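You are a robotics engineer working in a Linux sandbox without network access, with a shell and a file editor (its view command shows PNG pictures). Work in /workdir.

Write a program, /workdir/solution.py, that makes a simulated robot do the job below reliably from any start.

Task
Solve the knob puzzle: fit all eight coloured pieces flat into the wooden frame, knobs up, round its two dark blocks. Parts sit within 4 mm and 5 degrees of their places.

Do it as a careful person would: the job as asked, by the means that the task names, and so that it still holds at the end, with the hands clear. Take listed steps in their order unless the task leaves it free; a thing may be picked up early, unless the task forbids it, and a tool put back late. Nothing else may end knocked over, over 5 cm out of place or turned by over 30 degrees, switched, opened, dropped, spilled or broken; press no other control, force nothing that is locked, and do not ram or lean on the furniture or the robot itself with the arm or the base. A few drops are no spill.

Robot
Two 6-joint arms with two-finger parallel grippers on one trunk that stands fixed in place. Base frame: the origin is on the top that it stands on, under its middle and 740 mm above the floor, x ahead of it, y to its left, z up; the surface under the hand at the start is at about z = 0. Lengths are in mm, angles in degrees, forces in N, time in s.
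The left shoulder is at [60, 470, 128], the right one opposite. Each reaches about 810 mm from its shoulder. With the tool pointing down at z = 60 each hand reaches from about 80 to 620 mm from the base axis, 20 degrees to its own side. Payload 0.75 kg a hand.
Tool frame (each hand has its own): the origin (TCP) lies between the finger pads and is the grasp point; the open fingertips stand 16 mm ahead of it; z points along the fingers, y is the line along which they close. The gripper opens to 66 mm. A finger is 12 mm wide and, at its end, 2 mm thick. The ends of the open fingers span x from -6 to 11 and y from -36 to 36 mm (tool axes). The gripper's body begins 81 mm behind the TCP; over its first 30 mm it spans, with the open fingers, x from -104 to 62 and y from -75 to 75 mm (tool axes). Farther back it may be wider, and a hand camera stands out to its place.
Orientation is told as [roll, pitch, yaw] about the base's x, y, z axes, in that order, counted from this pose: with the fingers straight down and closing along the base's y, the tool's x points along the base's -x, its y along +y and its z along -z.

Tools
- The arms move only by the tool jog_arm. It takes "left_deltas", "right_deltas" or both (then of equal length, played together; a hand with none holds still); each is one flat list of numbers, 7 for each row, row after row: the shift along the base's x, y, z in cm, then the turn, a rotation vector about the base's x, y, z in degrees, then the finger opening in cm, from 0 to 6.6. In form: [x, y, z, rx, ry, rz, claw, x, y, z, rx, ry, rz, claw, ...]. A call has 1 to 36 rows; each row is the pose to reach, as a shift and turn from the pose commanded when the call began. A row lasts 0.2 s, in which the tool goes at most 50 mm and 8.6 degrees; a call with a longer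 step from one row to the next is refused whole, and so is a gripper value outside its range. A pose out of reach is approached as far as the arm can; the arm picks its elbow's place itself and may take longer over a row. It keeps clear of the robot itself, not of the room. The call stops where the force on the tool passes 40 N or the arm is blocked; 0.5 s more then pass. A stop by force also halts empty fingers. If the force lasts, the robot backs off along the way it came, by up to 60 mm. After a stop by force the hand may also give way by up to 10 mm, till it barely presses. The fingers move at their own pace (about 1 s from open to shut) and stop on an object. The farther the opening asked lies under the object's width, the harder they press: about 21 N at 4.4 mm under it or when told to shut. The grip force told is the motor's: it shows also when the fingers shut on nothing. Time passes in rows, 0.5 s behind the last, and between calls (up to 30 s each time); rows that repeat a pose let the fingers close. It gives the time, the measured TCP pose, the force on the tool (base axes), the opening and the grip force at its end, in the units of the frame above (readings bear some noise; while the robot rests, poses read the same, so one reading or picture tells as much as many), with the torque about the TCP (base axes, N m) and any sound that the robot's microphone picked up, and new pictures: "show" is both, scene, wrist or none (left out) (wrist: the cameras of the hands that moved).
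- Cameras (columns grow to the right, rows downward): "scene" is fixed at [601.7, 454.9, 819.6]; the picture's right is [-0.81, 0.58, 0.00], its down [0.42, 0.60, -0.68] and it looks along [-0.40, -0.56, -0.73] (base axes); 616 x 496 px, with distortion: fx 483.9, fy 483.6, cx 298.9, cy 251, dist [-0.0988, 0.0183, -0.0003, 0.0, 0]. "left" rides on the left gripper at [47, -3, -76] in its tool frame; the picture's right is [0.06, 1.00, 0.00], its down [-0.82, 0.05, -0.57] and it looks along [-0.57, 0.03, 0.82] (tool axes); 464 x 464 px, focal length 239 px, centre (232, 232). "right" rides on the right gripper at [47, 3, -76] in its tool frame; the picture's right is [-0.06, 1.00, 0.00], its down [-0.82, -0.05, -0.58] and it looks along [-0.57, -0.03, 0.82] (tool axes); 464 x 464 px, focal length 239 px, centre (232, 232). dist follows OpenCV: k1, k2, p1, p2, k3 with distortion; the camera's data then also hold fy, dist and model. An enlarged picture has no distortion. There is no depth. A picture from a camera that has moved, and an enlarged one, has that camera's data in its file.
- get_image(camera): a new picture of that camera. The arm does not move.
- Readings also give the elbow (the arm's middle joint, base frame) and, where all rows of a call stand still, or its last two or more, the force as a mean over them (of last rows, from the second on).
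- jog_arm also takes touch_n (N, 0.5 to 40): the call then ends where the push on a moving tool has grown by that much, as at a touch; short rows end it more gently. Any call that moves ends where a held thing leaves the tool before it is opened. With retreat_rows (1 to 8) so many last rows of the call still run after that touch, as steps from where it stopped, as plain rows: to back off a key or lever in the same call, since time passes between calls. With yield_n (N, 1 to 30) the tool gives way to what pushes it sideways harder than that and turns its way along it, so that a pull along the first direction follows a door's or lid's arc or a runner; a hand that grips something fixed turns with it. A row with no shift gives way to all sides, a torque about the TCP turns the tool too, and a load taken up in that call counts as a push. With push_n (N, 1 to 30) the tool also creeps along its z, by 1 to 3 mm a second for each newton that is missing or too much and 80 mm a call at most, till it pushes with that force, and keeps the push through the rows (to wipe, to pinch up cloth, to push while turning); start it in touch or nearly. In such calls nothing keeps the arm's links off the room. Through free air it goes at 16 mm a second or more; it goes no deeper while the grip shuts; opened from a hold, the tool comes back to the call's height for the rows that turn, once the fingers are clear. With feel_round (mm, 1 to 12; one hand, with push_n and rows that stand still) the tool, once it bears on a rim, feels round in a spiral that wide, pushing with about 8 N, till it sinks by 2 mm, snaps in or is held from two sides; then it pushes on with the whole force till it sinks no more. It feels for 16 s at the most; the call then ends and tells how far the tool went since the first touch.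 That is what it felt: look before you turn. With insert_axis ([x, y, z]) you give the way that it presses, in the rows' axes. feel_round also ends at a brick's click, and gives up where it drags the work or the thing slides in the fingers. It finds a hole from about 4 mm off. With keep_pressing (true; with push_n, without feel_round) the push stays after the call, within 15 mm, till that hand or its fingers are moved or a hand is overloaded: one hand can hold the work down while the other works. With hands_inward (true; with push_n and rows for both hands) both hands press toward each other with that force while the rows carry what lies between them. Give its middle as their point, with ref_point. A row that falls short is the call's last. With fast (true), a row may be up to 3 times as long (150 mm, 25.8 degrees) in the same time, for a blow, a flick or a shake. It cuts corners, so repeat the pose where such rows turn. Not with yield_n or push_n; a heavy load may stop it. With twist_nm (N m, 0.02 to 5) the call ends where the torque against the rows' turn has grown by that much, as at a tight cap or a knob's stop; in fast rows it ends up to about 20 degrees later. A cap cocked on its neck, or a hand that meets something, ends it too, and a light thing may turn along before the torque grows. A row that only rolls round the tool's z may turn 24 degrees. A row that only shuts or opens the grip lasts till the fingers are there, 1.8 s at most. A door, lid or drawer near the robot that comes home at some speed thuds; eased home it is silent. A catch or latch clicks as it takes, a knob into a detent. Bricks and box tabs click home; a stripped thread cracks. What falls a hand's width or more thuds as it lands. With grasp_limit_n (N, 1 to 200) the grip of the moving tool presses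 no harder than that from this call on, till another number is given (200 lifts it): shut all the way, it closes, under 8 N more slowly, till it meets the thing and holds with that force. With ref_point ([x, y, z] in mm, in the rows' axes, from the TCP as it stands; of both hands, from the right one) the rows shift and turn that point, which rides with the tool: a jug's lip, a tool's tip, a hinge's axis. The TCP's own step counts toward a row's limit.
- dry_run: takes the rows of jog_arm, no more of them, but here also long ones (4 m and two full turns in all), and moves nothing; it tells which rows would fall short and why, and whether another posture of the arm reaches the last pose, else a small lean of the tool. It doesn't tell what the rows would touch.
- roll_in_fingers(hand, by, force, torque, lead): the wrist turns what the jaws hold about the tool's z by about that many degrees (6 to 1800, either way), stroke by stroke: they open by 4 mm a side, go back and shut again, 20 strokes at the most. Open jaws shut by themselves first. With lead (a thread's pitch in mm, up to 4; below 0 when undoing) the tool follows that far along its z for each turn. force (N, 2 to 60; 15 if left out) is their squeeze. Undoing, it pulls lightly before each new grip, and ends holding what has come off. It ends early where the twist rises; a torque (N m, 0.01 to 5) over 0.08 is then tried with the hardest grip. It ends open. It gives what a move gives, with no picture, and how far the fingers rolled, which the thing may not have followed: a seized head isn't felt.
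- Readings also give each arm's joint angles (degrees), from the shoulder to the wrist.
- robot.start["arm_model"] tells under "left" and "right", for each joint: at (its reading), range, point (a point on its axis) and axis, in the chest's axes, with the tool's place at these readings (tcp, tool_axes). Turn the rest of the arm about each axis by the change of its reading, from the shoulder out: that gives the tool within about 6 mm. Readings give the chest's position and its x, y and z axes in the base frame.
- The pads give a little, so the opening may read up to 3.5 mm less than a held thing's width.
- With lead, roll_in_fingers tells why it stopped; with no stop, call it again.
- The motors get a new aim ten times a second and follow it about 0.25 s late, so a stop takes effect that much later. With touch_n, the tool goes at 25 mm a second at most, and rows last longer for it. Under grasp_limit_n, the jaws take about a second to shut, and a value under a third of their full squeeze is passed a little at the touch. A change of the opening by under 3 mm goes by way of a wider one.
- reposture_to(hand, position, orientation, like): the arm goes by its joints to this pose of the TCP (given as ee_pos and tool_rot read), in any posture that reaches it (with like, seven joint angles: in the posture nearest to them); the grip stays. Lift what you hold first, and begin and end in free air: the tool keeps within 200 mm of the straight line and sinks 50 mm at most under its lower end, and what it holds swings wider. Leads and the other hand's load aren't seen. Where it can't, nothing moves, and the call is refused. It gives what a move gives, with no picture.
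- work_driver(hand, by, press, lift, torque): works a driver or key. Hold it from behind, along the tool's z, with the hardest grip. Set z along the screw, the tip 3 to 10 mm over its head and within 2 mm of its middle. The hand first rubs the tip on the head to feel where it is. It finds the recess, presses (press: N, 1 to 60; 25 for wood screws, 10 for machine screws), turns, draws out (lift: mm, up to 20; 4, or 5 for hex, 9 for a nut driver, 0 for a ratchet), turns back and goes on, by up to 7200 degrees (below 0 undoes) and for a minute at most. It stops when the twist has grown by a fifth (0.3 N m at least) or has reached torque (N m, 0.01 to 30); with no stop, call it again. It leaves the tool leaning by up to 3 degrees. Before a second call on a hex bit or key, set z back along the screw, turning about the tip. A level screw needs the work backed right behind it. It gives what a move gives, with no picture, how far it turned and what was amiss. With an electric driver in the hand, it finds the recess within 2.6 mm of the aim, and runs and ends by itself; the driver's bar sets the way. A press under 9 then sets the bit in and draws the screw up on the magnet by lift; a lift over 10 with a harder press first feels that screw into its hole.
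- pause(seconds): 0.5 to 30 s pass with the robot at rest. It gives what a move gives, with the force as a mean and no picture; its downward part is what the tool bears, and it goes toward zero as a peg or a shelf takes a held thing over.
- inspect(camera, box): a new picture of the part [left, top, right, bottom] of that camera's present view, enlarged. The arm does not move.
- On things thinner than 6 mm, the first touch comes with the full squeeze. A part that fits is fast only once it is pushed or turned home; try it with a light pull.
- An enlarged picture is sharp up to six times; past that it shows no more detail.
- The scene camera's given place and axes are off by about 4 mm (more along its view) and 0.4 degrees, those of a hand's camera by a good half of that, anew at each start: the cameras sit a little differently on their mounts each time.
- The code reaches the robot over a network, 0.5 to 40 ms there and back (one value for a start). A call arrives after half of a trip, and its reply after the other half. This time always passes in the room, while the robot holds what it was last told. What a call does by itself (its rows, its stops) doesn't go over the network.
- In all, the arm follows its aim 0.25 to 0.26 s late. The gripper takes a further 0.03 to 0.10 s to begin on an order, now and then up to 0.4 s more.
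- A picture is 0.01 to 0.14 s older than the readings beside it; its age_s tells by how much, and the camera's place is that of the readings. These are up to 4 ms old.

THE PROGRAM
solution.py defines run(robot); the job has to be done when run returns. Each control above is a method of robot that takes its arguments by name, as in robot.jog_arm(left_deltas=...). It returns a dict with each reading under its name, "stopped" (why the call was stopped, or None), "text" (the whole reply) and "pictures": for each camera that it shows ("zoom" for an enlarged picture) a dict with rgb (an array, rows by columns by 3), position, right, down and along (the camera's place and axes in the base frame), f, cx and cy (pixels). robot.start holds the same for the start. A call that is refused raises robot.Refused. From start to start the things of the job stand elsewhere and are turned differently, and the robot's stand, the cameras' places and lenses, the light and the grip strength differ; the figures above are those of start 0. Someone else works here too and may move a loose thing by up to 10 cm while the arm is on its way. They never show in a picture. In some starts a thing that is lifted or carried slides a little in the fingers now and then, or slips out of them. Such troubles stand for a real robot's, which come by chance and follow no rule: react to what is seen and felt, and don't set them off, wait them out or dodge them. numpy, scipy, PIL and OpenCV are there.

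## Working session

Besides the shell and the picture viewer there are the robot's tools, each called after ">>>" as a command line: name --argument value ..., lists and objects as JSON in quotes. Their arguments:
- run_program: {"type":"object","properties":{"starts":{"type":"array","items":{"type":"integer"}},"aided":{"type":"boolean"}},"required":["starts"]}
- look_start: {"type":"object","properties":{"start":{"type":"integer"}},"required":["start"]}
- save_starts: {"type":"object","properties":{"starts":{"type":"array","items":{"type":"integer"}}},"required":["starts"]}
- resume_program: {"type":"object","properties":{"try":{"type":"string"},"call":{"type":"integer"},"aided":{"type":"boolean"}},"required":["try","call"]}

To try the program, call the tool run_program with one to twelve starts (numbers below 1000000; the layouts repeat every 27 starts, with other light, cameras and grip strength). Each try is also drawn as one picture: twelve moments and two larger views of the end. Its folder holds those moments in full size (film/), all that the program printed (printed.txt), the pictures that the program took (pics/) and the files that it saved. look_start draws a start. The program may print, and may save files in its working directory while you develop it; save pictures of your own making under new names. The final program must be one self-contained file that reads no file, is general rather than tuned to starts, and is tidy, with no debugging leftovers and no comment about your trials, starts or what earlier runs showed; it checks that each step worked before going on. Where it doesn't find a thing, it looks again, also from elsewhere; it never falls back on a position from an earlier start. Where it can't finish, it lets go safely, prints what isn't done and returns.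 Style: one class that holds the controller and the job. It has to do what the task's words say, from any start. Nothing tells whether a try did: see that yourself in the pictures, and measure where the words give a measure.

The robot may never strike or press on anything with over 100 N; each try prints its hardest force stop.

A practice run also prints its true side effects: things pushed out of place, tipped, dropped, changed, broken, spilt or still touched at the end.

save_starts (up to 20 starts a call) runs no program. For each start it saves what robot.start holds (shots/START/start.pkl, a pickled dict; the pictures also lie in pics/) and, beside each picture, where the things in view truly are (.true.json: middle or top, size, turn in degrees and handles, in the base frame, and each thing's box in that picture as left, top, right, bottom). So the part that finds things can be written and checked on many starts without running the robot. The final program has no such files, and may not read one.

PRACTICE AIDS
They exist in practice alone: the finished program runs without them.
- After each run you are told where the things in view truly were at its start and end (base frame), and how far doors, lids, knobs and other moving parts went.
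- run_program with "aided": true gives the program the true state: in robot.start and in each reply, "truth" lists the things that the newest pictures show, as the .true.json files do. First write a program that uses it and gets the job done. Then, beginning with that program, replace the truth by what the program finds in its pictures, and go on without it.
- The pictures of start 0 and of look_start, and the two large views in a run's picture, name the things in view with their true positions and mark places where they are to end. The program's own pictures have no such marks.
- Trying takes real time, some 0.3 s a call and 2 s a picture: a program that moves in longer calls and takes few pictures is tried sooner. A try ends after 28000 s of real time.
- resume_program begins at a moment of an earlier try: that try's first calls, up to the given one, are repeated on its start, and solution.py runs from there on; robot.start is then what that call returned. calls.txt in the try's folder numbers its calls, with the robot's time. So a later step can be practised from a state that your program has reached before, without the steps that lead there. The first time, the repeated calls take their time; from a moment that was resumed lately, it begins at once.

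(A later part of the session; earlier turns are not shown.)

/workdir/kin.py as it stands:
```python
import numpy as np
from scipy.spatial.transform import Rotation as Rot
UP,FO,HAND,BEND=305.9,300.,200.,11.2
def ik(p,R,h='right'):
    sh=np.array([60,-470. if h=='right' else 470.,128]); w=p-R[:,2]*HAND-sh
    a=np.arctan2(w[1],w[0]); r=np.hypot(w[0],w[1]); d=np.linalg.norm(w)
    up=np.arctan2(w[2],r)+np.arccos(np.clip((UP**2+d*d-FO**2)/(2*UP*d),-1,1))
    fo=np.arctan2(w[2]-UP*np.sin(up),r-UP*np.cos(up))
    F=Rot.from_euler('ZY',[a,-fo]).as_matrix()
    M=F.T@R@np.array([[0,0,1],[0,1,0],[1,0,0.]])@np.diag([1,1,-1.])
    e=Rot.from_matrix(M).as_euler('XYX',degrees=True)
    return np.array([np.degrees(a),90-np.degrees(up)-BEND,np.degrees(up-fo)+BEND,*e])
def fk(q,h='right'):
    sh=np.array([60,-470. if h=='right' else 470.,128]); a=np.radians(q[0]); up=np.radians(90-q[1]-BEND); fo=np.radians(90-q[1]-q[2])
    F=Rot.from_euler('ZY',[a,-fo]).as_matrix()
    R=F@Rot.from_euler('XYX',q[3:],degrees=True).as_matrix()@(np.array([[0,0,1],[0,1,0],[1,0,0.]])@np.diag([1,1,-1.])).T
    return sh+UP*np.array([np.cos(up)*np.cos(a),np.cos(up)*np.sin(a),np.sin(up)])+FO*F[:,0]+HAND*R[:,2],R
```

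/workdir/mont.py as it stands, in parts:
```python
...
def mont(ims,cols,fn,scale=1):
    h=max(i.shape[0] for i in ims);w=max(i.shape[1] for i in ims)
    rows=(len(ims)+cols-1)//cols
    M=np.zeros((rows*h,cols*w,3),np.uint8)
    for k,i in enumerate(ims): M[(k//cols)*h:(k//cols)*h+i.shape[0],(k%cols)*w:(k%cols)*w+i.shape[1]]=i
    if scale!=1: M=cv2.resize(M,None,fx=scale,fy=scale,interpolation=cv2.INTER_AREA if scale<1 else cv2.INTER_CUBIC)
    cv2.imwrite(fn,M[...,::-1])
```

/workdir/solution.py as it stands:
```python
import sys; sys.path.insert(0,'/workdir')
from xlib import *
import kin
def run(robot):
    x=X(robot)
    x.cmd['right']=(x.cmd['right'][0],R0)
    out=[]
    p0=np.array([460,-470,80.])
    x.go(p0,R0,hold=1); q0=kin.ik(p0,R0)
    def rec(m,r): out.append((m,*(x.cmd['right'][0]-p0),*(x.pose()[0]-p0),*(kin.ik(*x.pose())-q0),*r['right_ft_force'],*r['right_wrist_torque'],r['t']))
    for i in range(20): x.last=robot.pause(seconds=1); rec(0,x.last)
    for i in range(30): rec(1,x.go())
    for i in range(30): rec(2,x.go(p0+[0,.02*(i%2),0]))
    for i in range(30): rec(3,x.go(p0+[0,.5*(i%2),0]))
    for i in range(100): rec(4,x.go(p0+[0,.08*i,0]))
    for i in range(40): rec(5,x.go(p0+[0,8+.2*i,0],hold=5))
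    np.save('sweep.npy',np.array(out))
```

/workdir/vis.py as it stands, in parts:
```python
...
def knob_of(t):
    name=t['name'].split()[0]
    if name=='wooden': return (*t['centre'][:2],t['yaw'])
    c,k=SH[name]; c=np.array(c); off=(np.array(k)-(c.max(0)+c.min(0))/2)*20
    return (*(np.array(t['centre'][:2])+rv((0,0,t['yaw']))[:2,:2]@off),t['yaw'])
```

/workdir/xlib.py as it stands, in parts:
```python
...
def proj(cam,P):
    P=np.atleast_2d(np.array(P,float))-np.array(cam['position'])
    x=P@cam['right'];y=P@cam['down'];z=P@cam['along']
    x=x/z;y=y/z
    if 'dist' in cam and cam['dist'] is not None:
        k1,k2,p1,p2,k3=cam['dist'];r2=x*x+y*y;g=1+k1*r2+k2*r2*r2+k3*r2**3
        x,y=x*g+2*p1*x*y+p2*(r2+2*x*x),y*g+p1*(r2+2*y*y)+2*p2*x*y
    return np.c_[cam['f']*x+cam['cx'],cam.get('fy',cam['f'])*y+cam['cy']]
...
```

```bash
cd /workdir && cat vis.py && cat mont.py && cat t5.py
```

```text
import numpy as np, cv2
from scipy.spatial.transform import Rotation as Rot
from puz import SH
G=dict(H=12.,gap=.5,bev=1.5,kr=6.5,ktop=32.,floor=10.,rim=18.,inx=70.6,iny=60.6,rbev=1.5,obev=.6,blk=9.5,btop=18.,bbev=1.5,ox=86.,oy=76.)
TINT={'red':(2.4,9,.45,1.01),'blue':(214,25,.25,1.01),'yellow':(43,7,.6,1.01),'green':(123,35,.22,1.01),'orange':(20,6,.63,1.01),
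      'pink':(343,10,.35,1.01),'purple':(276,25,.22,1.01),'wood':(29.5,8,.28,.66)}
def pose(p=(0,0,0),R=np.eye(3)):
    T=np.eye(4);T[:3,:3]=R;T[:3,3]=p;return T
def rv(v): return Rot.from_rotvec(np.array(v,float),degrees=True).as_matrix()
def logR(R): return Rot.from_matrix(R).as_rotvec(degrees=True)
def flat(x,y,yaw,z=0): return pose((x,y,z),rv((0,0,yaw)))
inv=np.linalg.inv
def app(T,P): return np.asarray(P,float)@T[:3,:3].T+T[:3,3]
def camT(p):
    R=np.array([p['right'],p['down'],p['along']],float).T
    return pose(p['position'],Rot.from_matrix(R).as_matrix())
def pix(p,Q): return Q[:,:2]/Q[:,2:]*[p['f'],p.get('fy',p['f'])]+[p['cx']-.5,p['cy']-.5]
def sides(cells,pitch,gap,step=2.,keep=2.5):
    P=[];N=[]
    cs=set(cells)
    for c in cells:
        for n in [(1,0),(0,1),(-1,0),(0,-1)]:
            if (c[0]+n[0],c[1]+n[1]) in cs: continue
            t=(-n[1],n[0]); ends=[]
            for sg in (-1,1):
                a=(c[0]+sg*t[0],c[1]+sg*t[1])
                straight=a in cs and (a[0]+n[0],a[1]+n[1]) not in cs
                ends.append(sg*(pitch/2-(step/2 if straight else keep)))
            for s in np.arange(ends[0],ends[1]+.01,step):
                P.append(np.array(c)*pitch+np.array(n)*(pitch/2-gap)+s*np.array(t));N.append(n)
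    return np.array(P,float),np.array(N,float)
def rect(hx,hy,keep,step=2.5,c=(0,0)):
    P=[];N=[]
    for n in [(1,0),(0,1),(-1,0),(0,-1)]:
        a,b=(hx,hy) if n[0] else (hy,hx)
        for s in np.linspace(keep-b,b-keep,int(2*(b-keep)/step)+1):
            P.append(np.array(c)+a*np.array(n)+s*np.array([-n[1],n[0]]));N.append(n)
    return np.array(P,float),np.array(N,float)
def piece(name):
    c,k=SH[name]; cells=[(x-k[0],y-k[1]) for x,y in c]; g=G
    boxes=[]
    for x,y in cells:
        for dx,dy in ((1,0),(0,1)):
            if (x+dx,y+dy) in cells: boxes.append([[x*20-10+g['gap'],y*20-10+g['gap'],0],[(x+dx)*20+10-g['gap'],(y+dy)*20+10-g['gap'],g['H']-g['bev']/2]])
    P,N=sides(cells,20,g['gap'])
    return dict(name=name,cells=cells,boxes=np.array(boxes,float),knob=True,edges=[(name,P,N,np.array([[0,0],[0,g['H']-g['bev']],[-g['bev'],g['H']]]))])
def frame():
    g=G; ix,iy,ox,oy=g['inx'],g['iny'],g['ox'],g['oy']; h=g['rim']-g['rbev']/2
    boxes=[[[-ox,-oy,0],[-ix,oy,h]],[[ix,-oy,0],[ox,oy,h]],[[-ox,-oy,0],[ox,-iy,h]],[[-ox,iy,0],[ox,oy,h]]]
    E=[('wood',*rect(ox,oy,9),np.array([[0,0],[0,g['rim']-g['obev']],[-g['obev'],g['rim']]]))]
    P,N=rect(ix,iy,4); E.append(('rim',P,-N,np.array([[0,g['rim']-g['rbev']],[-g['rbev'],g['rim']]])))
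    for cx,cy in ((1,1),(4,2)):
        c=np.array([cx*20-60,cy*20-50.]); b=g['blk']
        boxes.append([[*(c-b),g['floor']],[*(c+b),g['btop']-g['bbev']/2]])
        E.append(('block',*rect(b,b,2.5,2,c),np.array([[0,g['floor']],[0,g['btop']-g['bbev']],[-g['bbev'],g['btop']]])))
    return dict(name='frame',boxes=np.array(boxes,float),knob=False,edges=E)
def hits(m,o,d,far):
    """rays o+t d, 0<t<far"""
    d=np.where(abs(d)<1e-9,1e-9,d)
    t=(m['boxes'][None]-o)/d[:,None,None,:]
    a=t.min(2).max(2);b=t.max(2).min(2)
    h=((a<b)&(a<far)&(b>0)).any(1)
    if m['knob']:
        tz=np.sort((np.array([G['H'],G['ktop']])-o[2])/d[:,2:],axis=1)
        tc=np.clip(-(d[:,:2]@o[:2])/(d[:,:2]**2).sum(1),tz[:,0],tz[:,1])
        h|=(np.linalg.norm(o[:2]+tc[:,None]*d[:,:2],axis=1)<G['kr']+1)&(tc<far)&(tc>0)
    return h
def soft(x): return np.clip(x+.5,0,1)
def member(kind,c):
    """c: table-normalised rgb (...,3)"""
    hsv=cv2.cvtColor(np.ascontiguousarray(c*.25,np.float32),cv2.COLOR_RGB2HSV)
    h,s,v=hsv[...,0],hsv[...,1],hsv[...,2]*4
    if kind=='white': return soft((.25-s)/.08)*soft((c[...,0]/(c[...,2]+.01)-1.075)/.05)*soft((v-.55)/.2)*soft((c[...,0]/(c[...,1]+.01)-1.0)/.04)
    if kind=='block': return soft((.0-np.log(v+.05))/1.0)
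    if kind=='rim': return soft(np.log(v+.05)/1.5)
    h0,dh,s0,s1=TINT[kind]
    m=soft((dh-abs((h-h0+180)%360-180))/(.6*dh))*soft((s-s0)/.14)*soft((v-.17)/.1)
    return m*soft((s1-s)/.14) if s1<1 else m
def finger_free(pic,uv,opening):
    x=(uv[:,0]+.5-pic['cx'])/pic['f'];y=(uv[:,1]+.5-pic['cy'])/pic['f']
    sg=1 if pic.get('hand','right')=='right' else -1
    x,y=x-sg*.058*(y+.21),y+sg*.058*x+.215
    w=opening/2/97.5
    return (y<(abs(x)-w)*.28-.025)|(abs(x)<w-.03)&(y<.9)
def samples(pic,T,parts,others=(),opening=None):
    """T: camera<-common"""
    out=[]
    for m,Tm in parts:
        o=inv(T@Tm)[:3,3]
        for kind,P,N,prof in m['edges']:
            dn=((o[:2]-P)*N).sum(1)
            k=((prof[:,0]-dn[:,None])/(o[2]-prof[:,1])).argmax(1)
            X=np.c_[P+N*prof[k,:1],prof[k,1]]; N3=np.c_[N,np.zeros(len(N))]
            ok=~hits(m,o,X+N3*1.2-o,1.0 if kind=='rim' else 9)
            if m['knob']: ok&=~hits(dict(m,boxes=m['boxes'][:0]),o,X-N3*1.2-o,1)
            Xc=app(Tm,X);Nc=N3@Tm[:3,:3].T
            for m2,T2 in [(a,T@b) for a,b in parts if a is not m]+list(others):
                A=inv(T2)@T
                for sg in (-1.2,.3): ok&=~hits(m2,inv(T2)[:3,3],app(A,Xc+Nc*sg)-inv(T2)[:3,3],.995)
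            Q=app(T,Xc); ok&=Q[:,2]>20
            uv=pix(pic,Q); tg=pix(pic,app(T,Xc+np.cross(Tm[:3,2],Nc)))-uv
            nn=np.c_[-tg[:,1],tg[:,0]]/np.linalg.norm(tg,axis=1)[:,None]
            sc=((pix(pic,app(T,Xc+Nc))-uv)*nn).sum(1); nn*=np.sign(sc)[:,None]
            Hh,W=pic['rgb'].shape[:2]
            ok&=(uv>5).all(1)&(uv<[W-6,Hh-6]).all(1)
            if opening is not None: ok&=finger_free(pic,uv,opening)
            if ok.any(): out.append((kind,Xc[ok],uv[ok],nn[ok],abs(sc[ok]),k[ok]))
    return out
def measure(img,kind,uv,nn,L):
    s=np.arange(-L-4,L+4.01,.5); tt=np.c_[-nn[:,1],nn[:,0]]
    c=0
    for k in (-1.5,0,1.5):
        g=(uv+k*tt)[:,None]+s[None,:,None]*nn[:,None]
        c=c+cv2.remap(img,g[...,0].astype(np.float32),g[...,1].astype(np.float32),cv2.INTER_LINEAR,borderMode=cv2.BORDER_REPLICATE)/3
    m=member(kind,c)
    ker=np.array([1,1,1,1,1,.5,0,-.5,-1,-1,-1,-1,-1])/5.5
    sc=cv2.filter2D(m,-1,ker[None].astype(np.float32),borderType=cv2.BORDER_REPLICATE)
    if kind=='rim': sc=sc*member('wood',np.roll(c,5,1))*5
    if kind=='block': sc=sc*member('wood',np.roll(c,-6,1))*2.5
    w=sc*np.exp(-.5*(s/(1.2*L))**2); w[:,:8]=w[:,-8:]=-1
    i=w.argmax(1); r=np.arange(len(i)); good=sc[r,i]>.35
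    for _ in range(2):
        win=c[r[:,None],i[:,None]+np.arange(-5,6)]
        d=win[:,0]-win[:,-1]
        al=((win-win[:,-1:])*d[:,None]).sum(2)/((d*d).sum(1)[:,None]+1e-6)
        e=s[i]-2.5+.5*(al.sum(1)-.5)
        i=np.clip(i+np.clip(np.round((e-s[i])*2),-2,2).astype(int),5,len(s)-6)
    return e,good&(abs(e-s[i])<1.5)
def fit(pic,T,parts,sig=(20,20,20,5,5,5),others=(),opening=None,reach=(6,4,2.5,1.5,1,1),dbg=None):
    img=pic['lin']; T0=T.copy(); W0=np.diag(1/np.array(sig,float)**2)
    for L in reach:
        S=samples(pic,T,parts,others,opening)
        if not S: return T,dict(q=0,n=0)
        X=np.vstack([s[1] for s in S]);uv=np.vstack([s[2] for s in S]);nn=np.vstack([s[3] for s in S]);sc=np.concatenate([s[4] for s in S])
        M=[measure(img,s[0],s[2],s[3],max(2,round(L*np.median(s[4])))) for s in S]
        e=np.concatenate([m[0] for m in M]);good=np.concatenate([m[1] for m in M]); tgt=uv+e[:,None]*nn
        unit=np.median(sc)
        for it in range(5):
            Q=app(T,X); r=((tgt-pix(pic,Q))*nn).sum(1)
            g=np.c_[nn,-(nn*Q[:,:2]).sum(1)/Q[:,2]]*pic['f']/Q[:,2:]@T[:3,:3]
            J=np.c_[g,np.cross(X,g)*np.pi/180]
            c=max(.6,.2*unit,L*unit*.5**(it+1))
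            w=good/(1+(r/c)**2)**2/(max(1.2,.5*unit))**2
            D=inv(T0)@T; x=np.r_[D[:3,3],logR(D[:3,:3])]
            A=J.T@(J*w[:,None])+W0
            dx=np.linalg.solve(A,J.T@(w*r)-W0@x)
            T=T@pose(dx[:3],rv(dx[3:]))
    inl=good&(abs(r)<max(1,.4*unit))
    info=dict(q=inl.mean(),n=int(inl.sum()),rms=float(np.sqrt((r[inl]**2).mean())/unit) if inl.any() else 9,sd=np.sqrt(np.diag(inv(A))),
              r=r,sc=sc,inl=inl,good=good,kind=np.concatenate([[s[0]]*len(s[1]) for s in S]),k=np.concatenate([s[5] for s in S]),uv=uv,nn=nn,X=X,J=J,w=w)
    return T,info
def draw(pic,infos,k=2):
    im=cv2.resize(pic['rgb'],None,fx=k,fy=k,interpolation=cv2.INTER_CUBIC)
    for f in infos:
        if 'uv' not in f: continue
        for (u,v),i,g in zip(f['uv'],f['inl'],f['good']):
            cv2.circle(im,(int((u+.5)*k*16-8),int((v+.5)*k*16-8)),20,(0,255,0) if i else (255,0,255) if g else (0,255,255),-1,cv2.LINE_AA,4)
    return im
def topdown(pic,Tw,z,centre,half,res,opening):
    g=np.arange(-half,half+.01,res);X,Y=np.meshgrid(g+centre[0],g+centre[1])
    Q=app(inv(Tw),np.c_[X.ravel(),Y.ravel(),np.full(X.size,z)]); uv=pix(pic,np.c_[Q[:,:2],np.maximum(Q[:,2],1)])
    Hh,W=pic['rgb'].shape[:2]; ok=(Q[:,2]>20)&(uv>0).all(1)&(uv<[W-1,Hh-1]).all(1)
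    if opening is not None: ok&=finger_free(pic,uv,opening)
    uv=uv.astype(np.float32).reshape(*X.shape,2)
    return cv2.remap(pic['lin'],uv[...,0],uv[...,1],cv2.INTER_LINEAR),ok.reshape(X.shape)
def shift_search(pic,Tw,name,xyyaw,opening,rad=30):
    """translation only"""
    res=1.5; big=110 if name=='frame' else 60
    c,ok=topdown(pic,Tw,18 if name=='frame' else 12,xyyaw[:2],big+rad,res,opening)
    g=np.arange(-big,big+.01,res);X,Y=np.meshgrid(g,g); P=np.stack([X,Y],-1)@rv((0,0,xyyaw[2]))[:2,:2]
    if name=='frame':
        t=(abs(P[...,0])<86)&(abs(P[...,1])<76)
        for cx,cy in ((-40,-30),(20,-10)): t&=~((abs(P[...,0]-cx)<10)&(abs(P[...,1]-cy)<10))
        m=member('wood',c)*soft((c[...,0]-.7)/.2)
    else:
        t=np.zeros(X.shape,bool)
        for cx,cy in piece(name)['cells']: t|=(abs(P[...,0]-cx*20)<10)&(abs(P[...,1]-cy*20)<10)
        m=member(name,c)
    s=cv2.matchTemplate(((2*m-1)*ok).astype(np.float32),t.astype(np.float32),cv2.TM_CCORR)
    j,i=np.unravel_index(s.argmax(),s.shape)
    return xyyaw[0]+i*res-rad,xyyaw[1]+j*res-rad,xyyaw[2]
def table_colour(p):
    im=p['rgb'].astype(float); g=np.array([[x,y,0] for x in range(120,620,15) for y in range(-560,100,15)])
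    Q=app(inv(camT(p)),g); uv=pix(p,Q); ok=(Q[:,2]>0)&(uv>0).all(1)&(uv<[im.shape[1]-1,im.shape[0]-1]).all(1)
    px=im[uv[ok,1].astype(int),uv[ok,0].astype(int)]; px=px[(px.min(1)>55)&(px.min(1)>0.65*px.max(1))]
    return np.median(px,0)
def knob_of(t):
    name=t['name'].split()[0]
    if name=='wooden': return (*t['centre'][:2],t['yaw'])
    c,k=SH[name]; c=np.array(c); off=(np.array(k)-(c.max(0)+c.min(0))/2)*20
    return (*(np.array(t['centre'][:2])+rv((0,0,t['yaw']))[:2,:2]@off),t['yaw'])
import pickle,sys,cv2,numpy as np
def mont(ims,cols,fn,scale=1):
    h=max(i.shape[0] for i in ims);w=max(i.shape[1] for i in ims)
    rows=(len(ims)+cols-1)//cols
    M=np.zeros((rows*h,cols*w,3),np.uint8)
    for k,i in enumerate(ims): M[(k//cols)*h:(k//cols)*h+i.shape[0],(k%cols)*w:(k%cols)*w+i.shape[1]]=i
    if scale!=1: M=cv2.resize(M,None,fx=scale,fy=scale,interpolation=cv2.INTER_AREA if scale<1 else cv2.INTER_CUBIC)
    cv2.imwrite(fn,M[...,::-1])
from vis import *
from xlib import toolR
import pickle
np.set_printoptions(suppress=True,linewidth=200,precision=3)
for h in ('left','right'):
  out=[];M=[]
  for s in range(27):
    d=pickle.load(open(f'shots/{s}/start.pkl','rb')); p=d['pictures'][h]
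    am=d['arm_model'][h]; C=pose(d['chest position'],np.array(d['chest axes']).T)
    Tt=pose(d[h+'_ee_pos'],C[:3,:3]@np.array(am['tool_axes']).T); mount=inv(Tt)@camT(p); M.append(np.r_[mount[:3,3],mount[:3,:3].ravel()])
    g=cv2.resize(p['rgb'].max(2).astype(np.float32),None,fx=4,fy=4,interpolation=cv2.INTER_CUBIC)
    n,lab=cv2.connectedComponents(cv2.morphologyEx((g<58).astype(np.uint8),cv2.MORPH_OPEN,np.ones((3,3))))
    row=[];w=d[h+'_opening']
    for sg in (-1,1):
        u,v=pix(p,app(inv(mount),[[6,sg*(w/2+8),-5]]))[0]*4
        yy,xx=np.nonzero(lab==lab[int(v),int(u)]); k=(abs(xx-u)<200)&(abs(yy-v)<200); xx,yy=xx[k],yy[k]
        for sc in (-yy-sg*xx*.8,-sg*xx):
            i=sc>=sc.max()-1; uv=np.array([xx[i].mean(),yy[i].mean()])/4+.125
            ray=mount[:3,:3]@np.r_[(uv-232)/p['f'],1]; row+=[*(mount[:3,3]+ray*(16-mount[2,3])/ray[2])[:2]]
    out.append(row+[w])
  out=np.array(out); M=np.array(M); print(h,np.median(M,0),M.std(0)); ok=abs(out-np.median(out,0)).max(1)<8; print(ok.sum(),out[ok].mean(0),out[ok].std(0))
```

View /workdir/start0/pics/000_scene.png

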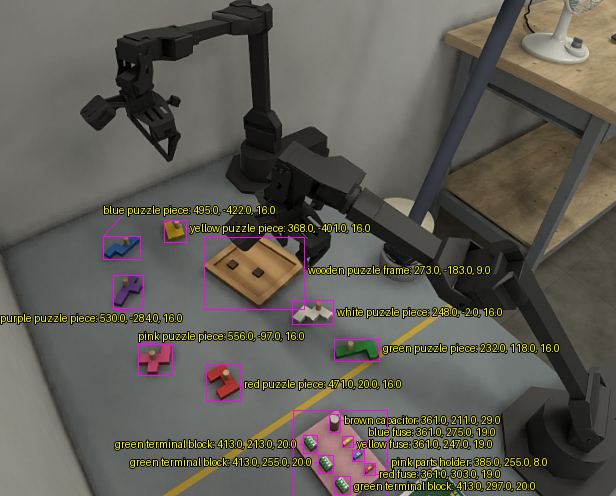

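```bash
cd /workdir && ls runs runs/009* runs/009*/pics pics; cat t4.py; cat puz.py; cat walls.py; python3 -c "
import json
print(json.dumps(json.load(open('shots/0/pics/000_scene.true.json')))[:2500])"
```

```text
pics:
006_start1.png
008_start18.png
008_start2.png
008_start4.png
a.png
b.png
c.png
m0.png
m1.png
m2.png

runs:
002_start1
004_start1
005_start1
006_start1
007_start1
008_start18
008_start2
008_start4
009_start1
010_start1
010_start18
011_start18

runs/009_start1:
calls.txt
film
film.png
log.pkl
pics
printed.txt
solution.py

runs/009_start1/pics:
000_left.json
000_left.png
000_right.json
000_right.png
000_scene.json
000_scene.png
002_zoom.json
002_zoom.png
005_zoom.json
005_zoom.png
007_zoom.json
007_zoom.png
082_zoom.json
082_zoom.png
084_zoom.json
084_zoom.png
086_zoom.json
086_zoom.png
089_zoom.json
089_zoom.png
092_zoom.json
092_zoom.png
093_right.json
093_right.png
093_scene.json
093_scene.png
094_zoom.json
094_zoom.png
095_zoom.json
095_zoom.png
from vis import *
from kin import ik
from xlib import toolR
import sys,pickle
np.set_printoptions(suppress=True,linewidth=200)
L=pickle.load(open(f'runs/{sys.argv[1]}/log.pkl','rb'))
T={t['name'].split()[0]:t for t in L[0][1]['truth'] if 'puzzle' in t['name']}
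tb=table_colour(L[0][1]['pictures']['right']); m=frame(); t=knob_of(T['wooden']); e0=None
for tag,r in L:
    if tag!='step': continue
    p=r['pictures']['right']; p['lin']=(p['rgb']/tb).astype(np.float32)
    Tw=camT(p); g=shift_search(p,Tw,'frame',t,66)
    Tc,f=fit(p,inv(Tw)@flat(*g),[(m,np.eye(4))],opening=66,sig=(20,20,20,2,2,5))
    Tt=flat(*t)@inv(Tc); tcp=np.array(r['right_ee_pos']); R=toolR(r['right_tool_rot'])
    E=Tt@inv(Tw); e=np.r_[app(E,tcp)-tcp,logR(E[:3,:3])]
    if e0 is None: e0=e; print(ik(tcp,R),r['right_joint angles'])
    print(np.round(r['cmd'][0]-tcp,1),'jerr',np.round(ik(*r['cmd'])-ik(tcp,R),2),'true-read',np.round(e-e0,2))
SH={'red':([(0,0),(1,0),(2,0),(0,1),(2,1)],(1,0)),
'blue':([(0,0),(0,1),(0,2),(1,2),(1,3)],(0,1)),
'yellow':([(1,0),(0,1),(1,1),(0,2),(1,2)],(0,1)),
'green':([(0,0),(1,0),(2,0),(3,0),(0,1)],(2,0)),
'orange':([(0,2),(1,2),(2,2),(1,1),(1,0)],(1,2)),
'pink':([(0,2),(1,2),(1,1),(2,1),(1,0)],(1,1)),
'purple':([(0,0),(0,1),(0,2),(0,3),(1,2)],(0,2)),
'white':([(0,2),(0,1),(1,1),(1,0),(2,0)],(0,1))}
BL={(1,1),(4,2)}
def solve():
    free={(x,y) for x in range(7) for y in range(6)}-BL
    pl={}
    for n,(c,k) in SH.items():
        c=[(x-k[0],y-k[1]) for x,y in c]
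        for q in range(4):
            for kx,ky in free:
                s=frozenset((x+kx,y+ky) for x,y in c)
                if s<=free: pl.setdefault(min(s),[]).append((n,q,(kx,ky),s))
            c=[(-y,x) for x,y in c]
    out=[]
    def rec(free,used):
        if not free: out.append(dict(used)); return
        for n,q,k,s in pl.get(min(free),[]):
            if n not in used and s<=free:
                used[n]=(q,k,s); rec(free-s,used); del used[n]
    rec(frozenset(free),{})
    return out
if __name__=='__main__':
    S=solve(); print(len(S))
    for s in S:
        print({n:v[:2] for n,v in s.items()})
        for y in range(5,-1,-1):
            print(' '.join(next((n[:2].upper() if v[1]==(x,y) else n[:2] for n,v in s.items() if (x,y) in v[2]),'##') for x in range(7)))
from xlib import *
from mont import mont
ims=[]
for s in [0,1,2,5,9,14,18,19,23,22,17,12]:
    d=pickle.load(open(f'shots/{s}/start.pkl','rb')); p=d['pictures']['scene']
    X_,Y_=np.meshgrid(np.arange(-150,850,2.5),np.arange(300,-900,-2.5))
    uv=proj(p,np.c_[X_.ravel(),Y_.ravel(),np.zeros(X_.size)]).astype(np.float32).reshape(*X_.shape,2)
    im=cv2.remap(p['rgb'],uv[...,0]-.5,uv[...,1]-.5,cv2.INTER_LINEAR)
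    for x in (0,600,700): im[::4,int((x+150)/2.5)]=(0,255,255)
    for y in (0,-600,-700,-800): im[int((300-y)/2.5),::4]=(0,255,255)
    cv2.putText(im,str(s),(5,20),0,.7,(255,255,255),2); ims.append(im)
mont(ims,4,'pics/a.png')
{"time_s": 0.0, "things": [{"name": "wooden puzzle frame", "centre": [273.0, -183.0, 9.0], "size": [172.0, 152.0, 18.0], "yaw": 104.0, "tilt": 0, "foot_top_z": [0.0, 18.0], "box": [204, 237, 304, 309]}, {"name": "red puzzle piece", "centre": [471.0, 20.0, 16.0], "size": [59.0, 39.0, 32.0], "yaw": -92.0, "tilt": 0, "foot_top_z": [0.0, 32.0], "box": [206, 364, 240, 401]}, {"name": "blue puzzle piece", "centre": [495.0, -422.0, 16.0], "size": [39.0, 79.0, 32.0], "yaw": -67.0, "tilt": 0, "foot_top_z": [0.0, 32.0], "box": [103, 236, 140, 259]}, {"name": "yellow puzzle piece", "centre": [368.0, -401.0, 16.0], "size": [39.0, 59.0, 32.0], "yaw": -13.0, "tilt": 0, "foot_top_z": [0.0, 32.0], "box": [164, 220, 186, 242]}, {"name": "green puzzle piece", "centre": [232.0, 118.0, 16.0], "size": [79.0, 39.0, 32.0], "yaw": -21.0, "tilt": 0, "foot_top_z": [0.0, 32.0], "box": [334, 339, 379, 361]}, {"name": "pink puzzle piece", "centre": [556.0, -97.0, 16.0], "size": [59.0, 59.0, 32.0], "yaw": 57.0, "tilt": 0, "foot_top_z": [0.0, 32.0], "box": [138, 344, 172, 375]}, {"name": "purple puzzle piece", "centre": [530.0, -284.0, 16.0], "size": [39.0, 79.0, 32.0], "yaw": 131.0, "tilt": 0, "foot_top_z": [0.0, 32.0], "box": [113, 275, 143, 308]}, {"name": "white puzzle piece", "centre": [248.0, -2.0, 16.0], "size": [59.0, 59.0, 32.0], "yaw": 16.0, "tilt": 0, "foot_top_z": [0.0, 32.0], "box": [292, 300, 333, 324]}, {"name": "brown capacitor", "centre": [361.0, 211.0, 29.0], "size": [18.0, 18.0, 39.0], "yaw": -90.0, "tilt": 0, "foot_top_z": [9.0, 48.0], "box": [329, 414, 340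, 432]}, {"name": "green terminal block", "centre": [413.0, 213.0, 20.0], "size": [22.0, 13.0, 24.0], "yaw": -90.0, "tilt": 0, "foot_top_z": [8.0, 32.0], "box": [303, 435, 317, 453]}, {"name": "yellow fuse", "centre": [361.0, 247.0, 19.0], "size": [5.0, 19.0, 20.0], "yaw": -90.0, "tilt": 0, "foot_top_z": [10.0, 29.0], "box": [342, 436, 353, 447]}, {"name": "pink parts holder", "centre": [385.0, 255.0, 8.0], "size": [132.0, 96.0, 16.0], "yaw": -90.0, "tilt": 0, "foot_top_z": [0.0, 16.0], "box": [293, 410, 387, 509]}, {"name": "green terminal block", "centre": [413.0, 255.0, 20.0], "size": [22.0, 13.0, 24.0], "yaw": -90.0, "tilt": 0, "foot_top_z": [8.0, 32.0], "box": [318, 455, 333, 473]}, {"name": "blue fuse", "centre": [361.0, 275.0, 19.0], "size": [5.0, 19.0, 20.0], "yaw": -90.0, "tilt": 0, "foot_top_z": [10.0, 29.0], "box": [352, 450, 364, 461]}, {"name": "red fuse", "centre": [361.0, 303.0, 19.0], "size": [5.0, 
```

```bash
cd /workdir && python3 -c "
import pickle,numpy as np
from mont import mont
L=pickle.load(open('runs/009_start1/log.pkl','rb'))
ims=[]
for i,(t,r) in enumerate(L):
    if t!='step' : print(i,t,list(r.get('pictures',{}).keys()),r.get('right_ee_pos'),r.get('right_opening'))
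    if t!='step' and i>0:
        for k,p in r.get('pictures',{}).items(): ims.append(p['rgb'])
print(len(ims))
mont(ims[-12:],4,'pics/a.png',0.7)
" | tail -40; cat runs/009_start1/solution.py
```

```text
27 go [] [319.7, -243.0, 100.7] 65.9
28 go [] [327.7, -234.4, 91.6] 65.9
29 go [] [340.4, -221.5, 94.5] 65.9
30 go [] [327.8, -230.7, 86.0] 65.9
31 go [] [333.1, -238.3, 100.7] 65.9
32 go [] [328.8, -232.4, 90.3] 65.9
33 go [] [326.9, -214.7, 90.5] 65.9
34 go [] [327.8, -230.5, 86.2] 65.9
35 go [] [317.3, -225.8, 91.7] 65.9
36 go [] [324.8, -232.4, 89.1] 65.9
37 go [] [323.2, -218.2, 85.2] 65.9
38 go [] [321.8, -224.0, 95.8] 65.9
39 go [] [326.7, -229.7, 90.4] 65.9
40 go [] [328.8, -235.8, 79.7] 65.9
41 go [] [320.5, -229.0, 92.4] 65.9
42 go [] [327.8, -229.5, 91.7] 65.9
43 go [] [328.4, -241.9, 94.5] 65.9
44 go [] [320.1, -228.4, 96.7] 65.9
45 go [] [326.7, -230.5, 93.0] 65.9
46 go [] [306.0, -229.2, 81.7] 65.9
47 go [] [319.3, -227.7, 98.5] 65.9
48 go [] [326.7, -230.0, 92.8] 65.9
49 go [] [330.5, -239.9, 98.0] 65.9
50 go [] [321.0, -225.2, 98.3] 65.9
51 go [] [327.7, -230.2, 93.0] 65.9
52 go [] [411.9, -128.0, 69.0] 39.9
53 pre ['zoom'] None None
54 go [] [413.5, -121.7, 71.2] 39.9
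55 pre ['zoom'] None None
56 go [] [414.2, -119.8, 56.3] 39.9
57 pre ['zoom'] None None
58 go [] [412.1, -121.6, 39.2] 39.9
59 pre ['zoom'] None None
60 go [] [412.3, -121.2, 32.1] 39.9
61 go [] [412.3, -121.2, 31.3] 10.6
62 held ['zoom'] None None
63 lift ['scene', 'right'] [408.7, -124.6, 55.3] 10.6
64 held ['zoom'] None None
65 held ['zoom'] None None
12
import sys; sys.path.insert(0,'/workdir')
from xlib import *
import vis, kin
from vis import *
np.set_printoptions(suppress=True,linewidth=200)
def run(robot):
    x=X(robot)
    T={t['name'].split()[0]:t for t in robot.start['truth'] if 'puzzle' in t['name']}
    sc=robot.start['pictures']['scene']; tb=table_colour(robot.start['pictures']['right'])
    p=np.array([380,-330,130.]); d=p+[0,0,80]-sc['position']; d/=np.linalg.norm(d)
    z=np.array([0,0,-1.]); z-=d*(z@d); z/=np.linalg.norm(z)
    for R in (np.c_[np.cross(-d,z),-d,z],np.c_[d,np.cross(z,d),z]):
        print(logR(R@R0.T))
        x.go(p,R,hold=2); u,v=proj(sc,p-z*110)[0]; x.zoom('scene',[u-110,v-90,u+110,v+90],tag='prof')
    x.go(p,R0)
    x.zoom('right',[122,120,342,250],tag='tips')
    # repeatability
    p0=np.array([330,-230,90.])
    def dither(amps,rep=1):
        p,R=x.cmd['right']; rows=[]
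        for i,a in enumerate(amps):
            q=kin.ik(p,R)
            J=np.array([(kin.ik(p+e[:3],rv(e[3:])@R)-q)/.01 for e in np.eye(6)*.01]).T
            e=np.linalg.solve(J,np.array([.35,.45,-.45,.5,.3,.6])*a*(-1)**i)
            rows+=[*(e[:3]/10),*e[3:],6.6]*rep
        rows+=[0,0,0,0,0,0,6.6]
        x.last=robot.jog_arm(right_deltas=[float(v) for v in rows])
    rng=np.random.default_rng(0)
    for mode in ['none','dither1','dither2','approach']:
        for k in range(5):
            x.go(p0+rng.normal(size=3)*10,rv(rng.normal(size=3)*2)@R0)
            if mode=='approach':
                x.go(p0+[-6,6,10],rv([1.5,1.5,2])@R0,hold=1); x.go(p0,R0,step=3)
            else: x.go(p0,R0)
            if mode=='dither1': dither(np.linspace(2.2,.6,24))
            if mode=='dither2': dither(np.linspace(1.8,.5,17),2)
            print(mode,np.round(x.pose()[0]-p0,1),x.last['right_tool_rot'],np.round(kin.ik(p0,R0)-kin.ik(*x.pose()),2))
    for k in range(3):
        x.last=robot.pause(seconds=1); print('pause',np.round(x.pose()[0]-p0,1),x.last['right_tool_rot'],x.last['right_ft_force'])
    # grasp
    name='green'; t=knob_of(T[name]); m=piece(name)
    R=rv([0,0,t[2]])@R0
    goal=np.array([t[0],t[1],32.]); x.go(goal+[0,0,40],R,claw=4,hold=2)
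    for h in (40,20,8,0):
        p=x.zoom('right',[102,0,362,260],tag='pre'); p['lin']=(p['rgb']/tb).astype(np.float32); Tw=camT(p)
        Tc,f=fit(p,inv(Tw)@flat(*shift_search(p,Tw,name,t,40)),[(m,np.eye(4))],opening=40,sig=(20,20,20,1,1,5))
        Tp=Tw@Tc; goal=app(Tp,[0,0,32]); print(h,goal,f['q'])
        x.go(x.cmd['right'][0]+goal+[0,0,h]-x.pose()[0],hold=1,step=8); print(x.pose()[0])
    r=x.go(claw=0,hold=2); print(r['text'])
    x.zoom('right',[102,0,362,260],tag='held')
    r=x.go(x.cmd['right'][0]+[0,0,40],step=8,hold=2,show='both',tag='lift'); print(r['text'],r['truth'])
    x.zoom('right',[102,0,362,260],tag='held')
    u,v=proj(sc,x.pose()[0])[0]; x.zoom('scene',[u-50,v-40,u+50,v+40],tag='held')
    x.save()
```

View /workdir/pics/a.png

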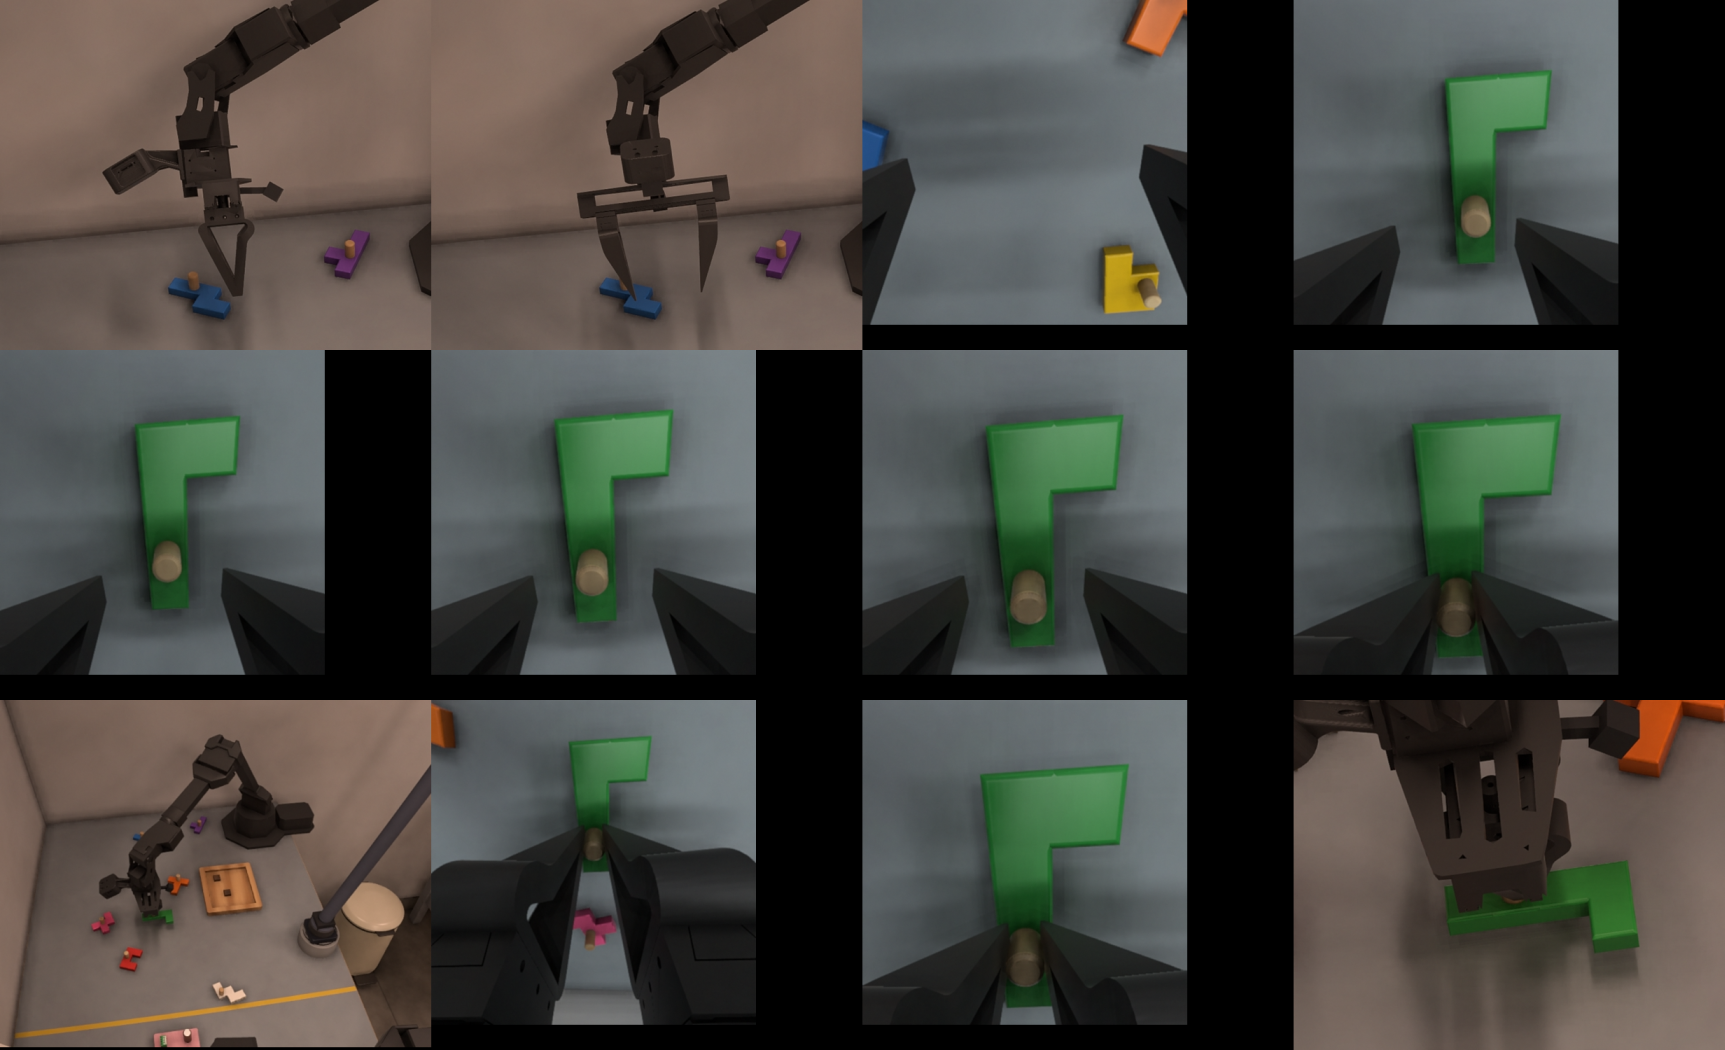

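```bash
cd /workdir && python3 puz.py && cat > t6.py <<'E'
import pickle,json,numpy as np,cv2
from vis import *
from xlib import proj
from mont import mont
np.set_printoptions(suppress=True,linewidth=200,precision=0)
d=pickle.load(open('shots/0/start.pkl','rb'))
print([j['range'] for j in d['arm_model']['right']['joints']] if 'joints' in d['arm_model']['right'] else d['arm_model']['right'])
print([j['range'] for j in d['arm_model']['left']['joints']] if 'joints' in d['arm_model']['right'] else '')
print({k:(v if k!='rgb' else v.shape) for k,v in d['pictures']['right'].items()})
ims=[]
for s in range(27):
    d=pickle.load(open(f'shots/{s}/start.pkl','rb')); p=d['pictures']['scene']
    X_,Y_=np.meshgrid(np.arange(0,900,2.),np.arange(-900,200,2.))
    uv=proj(p,np.c_[X_.ravel(),Y_.ravel(),np.zeros(X_.size)]).astype(np.float32).reshape(*X_.shape,2)
    im=cv2.remap(p['rgb'].astype(np.float32),uv[...,0]-.5,uv[...,1]-.5,cv2.INTER_LINEAR,borderValue=(np.nan,)*3)
    g=np.log(im.mean(2)+1)
    out=[]
    for a,ax,sel,lo,hi in ((g,X_[0],(Y_[:,0]>-560)&(Y_[:,0]<100),560,860),(g.T,Y_[:,0],(X_[0]>200)&(X_[0]<600),-860,-560)):
        v=(np.roll(a,6,1)+np.roll(a,-6,1))/2-a
        v=v[sel]; pr=np.nan_to_num(np.nanmedian(v,0))*(np.isfinite(v).sum(0)>30)*(ax>lo)*(ax<hi)
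        i=pr.argmax(); sec=pr[abs(ax-ax[i])>16].max()
        out.append(f'{ax[i]:.0f} {pr[i]:.3f} {sec:.3f}')
    T={}
    for c in ('scene','left','right'):
        for t in json.load(open(f'shots/{s}/pics/000_{c}.true.json'))['things']:
            if 'puzzle' in t['name']: T[t['name'].split()[0]]=knob_of(t)
    K=np.array([v for k,v in T.items() if k!='wooden'])
    print(s,np.array(p['position']),out,len(T),'maxx',K[:,0].max().round(),'y',K[:,1].min().round(),K[:,1].max().round(),'F',np.array(T['wooden']),'L',np.array(d['left_ee_pos']),'R',np.array(d['right_ee_pos']))
E
python3 -W ignore t6.py
```

```text
1
{'green': (0, (2, 0)), 'purple': (0, (0, 4)), 'white': (0, (1, 2)), 'orange': (0, (2, 5)), 'blue': (0, (3, 3)), 'red': (0, (5, 0)), 'pink': (0, (5, 2)), 'yellow': (0, (5, 4))}
pu or OR or bl ye ye
PU pu or bl bl YE ye
pu wh or BL pi pi ye
pu WH wh bl ## PI pi
gr ## wh wh re pi re
gr gr GR gr re RE re
{'at': [23.14, -2.65, 0.0, 82.6, -0.04, 101.19, 22.83], 'range': [[-175.0, 175.0], [-104.0, 70.0], [0.0, 0.0], [2.0, 178.0], [-175.0, 175.0], [-105.0, 126.0], [-175.0, 175.0]], 'point': [[60.0, -470.0, -48.0], [60.0, -470.0, 0.0], [60.0, -470.0, 0.0], [101.9, -452.1, 302.5], [283.0, -374.7, 337.4], [373.6, -336.0, 354.8], [371.7, -336.9, 250.1]], 'axis': [[0.0, 0.0, 1.0], [-0.3929, 0.9196, 0.0], [0.0, 0.0, 0.0], [-0.3929, 0.9196, 0.0], [0.9054, 0.3869, 0.1745], [-0.3928, 0.9196, -0.0007], [-0.018, -0.0085, -0.9998]], 'slides': [False, False, False, False, False, False, False], 'tcp': [370.1, -337.7, 155.1], 'tool_axes': [[-0.9998, -0.0044, 0.0172], [-0.0046, 1.0, -0.0084], [-0.0172, -0.0085, -0.9998]]}

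{'position': array([ 324., -333.,  360.]), 'right': array([ 0.,  1., -0.]), 'down': array([ 1., -0.,  1.]), 'along': array([ 1., -0., -1.]), 'f': 238.9, 'cx': 232.0, 'cy': 232.0, 'age_s': 0.12, 'rgb': (464, 464, 3)}
0 [602. 455. 820.] ['744 0.478 0.006', '-586 0.179 0.003'] 8 maxx 556.0 y -417.0 105.0 F [ 273. -183.  104.] L [288.  -6. 211.] R [ 370. -338.  283.]
1 [372. 597. 928.] ['746 0.335 0.002', '-604 0.149 0.002'] 9 maxx 546.0 y -493.0 113.0 F [ 191. -211.   90.] L [396. 468. 289.] R [ 382. -417.  297.]
2 [-542. -375.  697.] ['738 0.081 0.003', '-696 0.312 0.007'] 9 maxx 588.0 y -568.0 7.0 F [ 346. -352.  102.] L [396. 469. 290.] R [ 274. -380.  297.]
3 [513. 305. 826.] ['752 0.479 0.003', '-594 0.273 0.006'] 9 maxx 557.0 y -492.0 92.0 F [ 365. -190.  -90.] L [348.  50. 209.] R [ 280. -216.  302.]
4 [-342. -454.  717.] ['730 0.168 0.006', '-574 0.002 0.000'] 9 maxx 508.0 y -389.0 117.0 F [ 325. -179.   92.] L [396. 472. 268.] R [ 285. -348.  274.]
5 [374. 675. 615.] ['690 0.247 0.003', '-562 0.129 0.011'] 9 maxx 506.0 y -449.0 161.0 F [ 292. -188.    6.] L [282.  61. 266.] R [ 326. -316.  291.]
6 [452. 869. 930.] ['758 0.341 0.005', '-598 0.120 0.006'] 9 maxx 581.0 y -515.0 76.0 F [ 365. -190.  -90.] L [287.   6. 209.] R [ 368. -341.  263.]
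7 [-118. -383.  838.] ['726 0.232 0.004', '-592 0.020 0.010'] 9 maxx 554.0 y -342.0 62.0 F [ 387. -153.   11.] L [351.  30. 209.] R [ 341. -240.  213.]
8 [621. 492. 750.] ['740 0.522 0.009', '-606 0.176 0.006'] 9 maxx 547.0 y -496.0 94.0 F [ 353. -144. -100.] L [288. -11. 213.] R [ 326. -350.  275.]
9 [ 356. 1038. 1403.] ['702 0.281 0.002', '-586 0.107 0.007'] 9 maxx 467.0 y -546.0 125.0 F [ 391. -332.  -91.] L [287.  15. 210.] R [ 298. -294.  330.]
10 [  69.  751. 1450.] ['744 0.224 0.003', '-590 0.160 0.006'] 9 maxx 560.0 y -447.0 36.0 F [ 521. -178.   77.] L [350.  40. 210.] R [ 282. -309.  319.]
11 [626. 363. 841.] ['752 0.437 0.003', '-606 0.223 0.005'] 9 maxx 596.0 y -423.0 135.0 F [ 533. -235.   93.] L [349.  46. 209.] R [ 293. -198.  283.]
12 [-160. -372.  764.] ['730 0.170 0.003', '-728 0.010 0.010'] 9 maxx 615.0 y -434.0 48.0 F [ 334. -268.   19.] L [351.  29. 209.] R [ 332. -377.  297.]
13 [550. 572. 626.] ['742 0.419 0.003', '-586 0.133 0.007'] 9 maxx 544.0 y -512.0 50.0 F [ 355. -295.  -87.] L [287. -10. 210.] R [ 390. -455.  247.]
14 [249. 748. 808.] ['646 0.195 0.006', '-704 0.079 0.011'] 9 maxx 349.0 y -612.0 19.0 F [ 403. -288.  -36.] L [394. 472. 203.] R [ 302. -394.  316.]
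15 [459. 801. 775.] ['750 0.318 0.003', '-620 0.104 0.008'] 9 maxx 407.0 y -510.0 81.0 F [ 436. -264. -165.] L [288.  -7. 210.] R [ 332. -408.  234.]
16 [ 435. 1011. 1277.] ['736 0.260 0.003', '-586 0.102 0.006'] 8 maxx 523.0 y -433.0 34.0 F [ 354. -176.  -75.] L [351.  30. 209.] R [ 334. -250.  272.]
17 [544. 464. 697.] ['748 0.499 0.005', '-584 0.181 0.007'] 9 maxx 539.0 y -503.0 75.0 F [ 267. -180.    8.] L [287.  12. 210.] R [ 298. -293.  322.]
18 [378. 702. 828.] ['636 0.334 0.003', '-610 0.145 0.008'] 9 maxx 387.0 y -474.0 95.0 F [ 367. -206. -164.] L [396. 470. 259.] R [ 252. -378.  266.]
19 [-136.  779.  895.] ['634 0.175 0.004', '-610 0.152 0.003'] 9 maxx 409.0 y -491.0 134.0 F [369. -71.  86.] L [350.  32. 209.] R [ 289. -204.  308.]
20 [ 527. 1236. 1074.] ['758 0.286 0.005', '-582 0.070 0.013'] 9 maxx 546.0 y -445.0 51.0 F [ 369. -174.  -96.] L [288.  -6. 208.] R [ 335. -448.  288.]
21 [535. 788. 754.] ['738 0.380 0.002', '-616 0.117 0.005'] 9 maxx 628.0 y -477.0 -45.0 F [ 498. -319.  124.] L [396. 470. 251.] R [ 390. -391.  257.]
22 [366. 835. 936.] ['752 0.273 0.003', '-600 0.094 0.003'] 9 maxx 608.0 y -363.0 131.0 F [ 379. -218.  176.] L [393. 614. 198.] R [ 335. -359.  308.]
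23 [-558. -313.  735.] ['644 0.110 0.002', '-594 0.327 0.010'] 9 maxx 469.0 y -454.0 95.0 F [ 285. -198.  171.] L [396. 469. 293.] R [ 267. -371.  299.]
24 [-751. -366.  924.] ['758 0.102 0.003', '-588 0.326 0.015'] 9 maxx 556.0 y -518.0 12.0 F [ 388. -200.  -90.] L [396. 468. 258.] R [ 306. -398.  264.]
25 [422. 595. 649.] ['648 0.003 0.002', '-586 0.105 0.006'] 9 maxx 469.0 y -456.0 156.0 F [ 407. -164.  161.] L [287.  13. 210.] R [ 275. -351.  298.]
26 [ 630.  816. 1159.] ['736 0.362 0.006', '-590 0.153 0.002'] 9 maxx 511.0 y -519.0 63.0 F [ 219. -261.  -23.] L [396. 469. 288.] R [ 320. -470.  295.]
```

```bash
cd /workdir && python3 -c "
import pickle
from mont import mont
mont([pickle.load(open(f'shots/{s}/start.pkl','rb'))['pictures']['scene']['rgb'] for s in (2,4,7,12,23,24,25,9,19)],3,'pics/a.png',0.8)"
```

```text
(no output)
```

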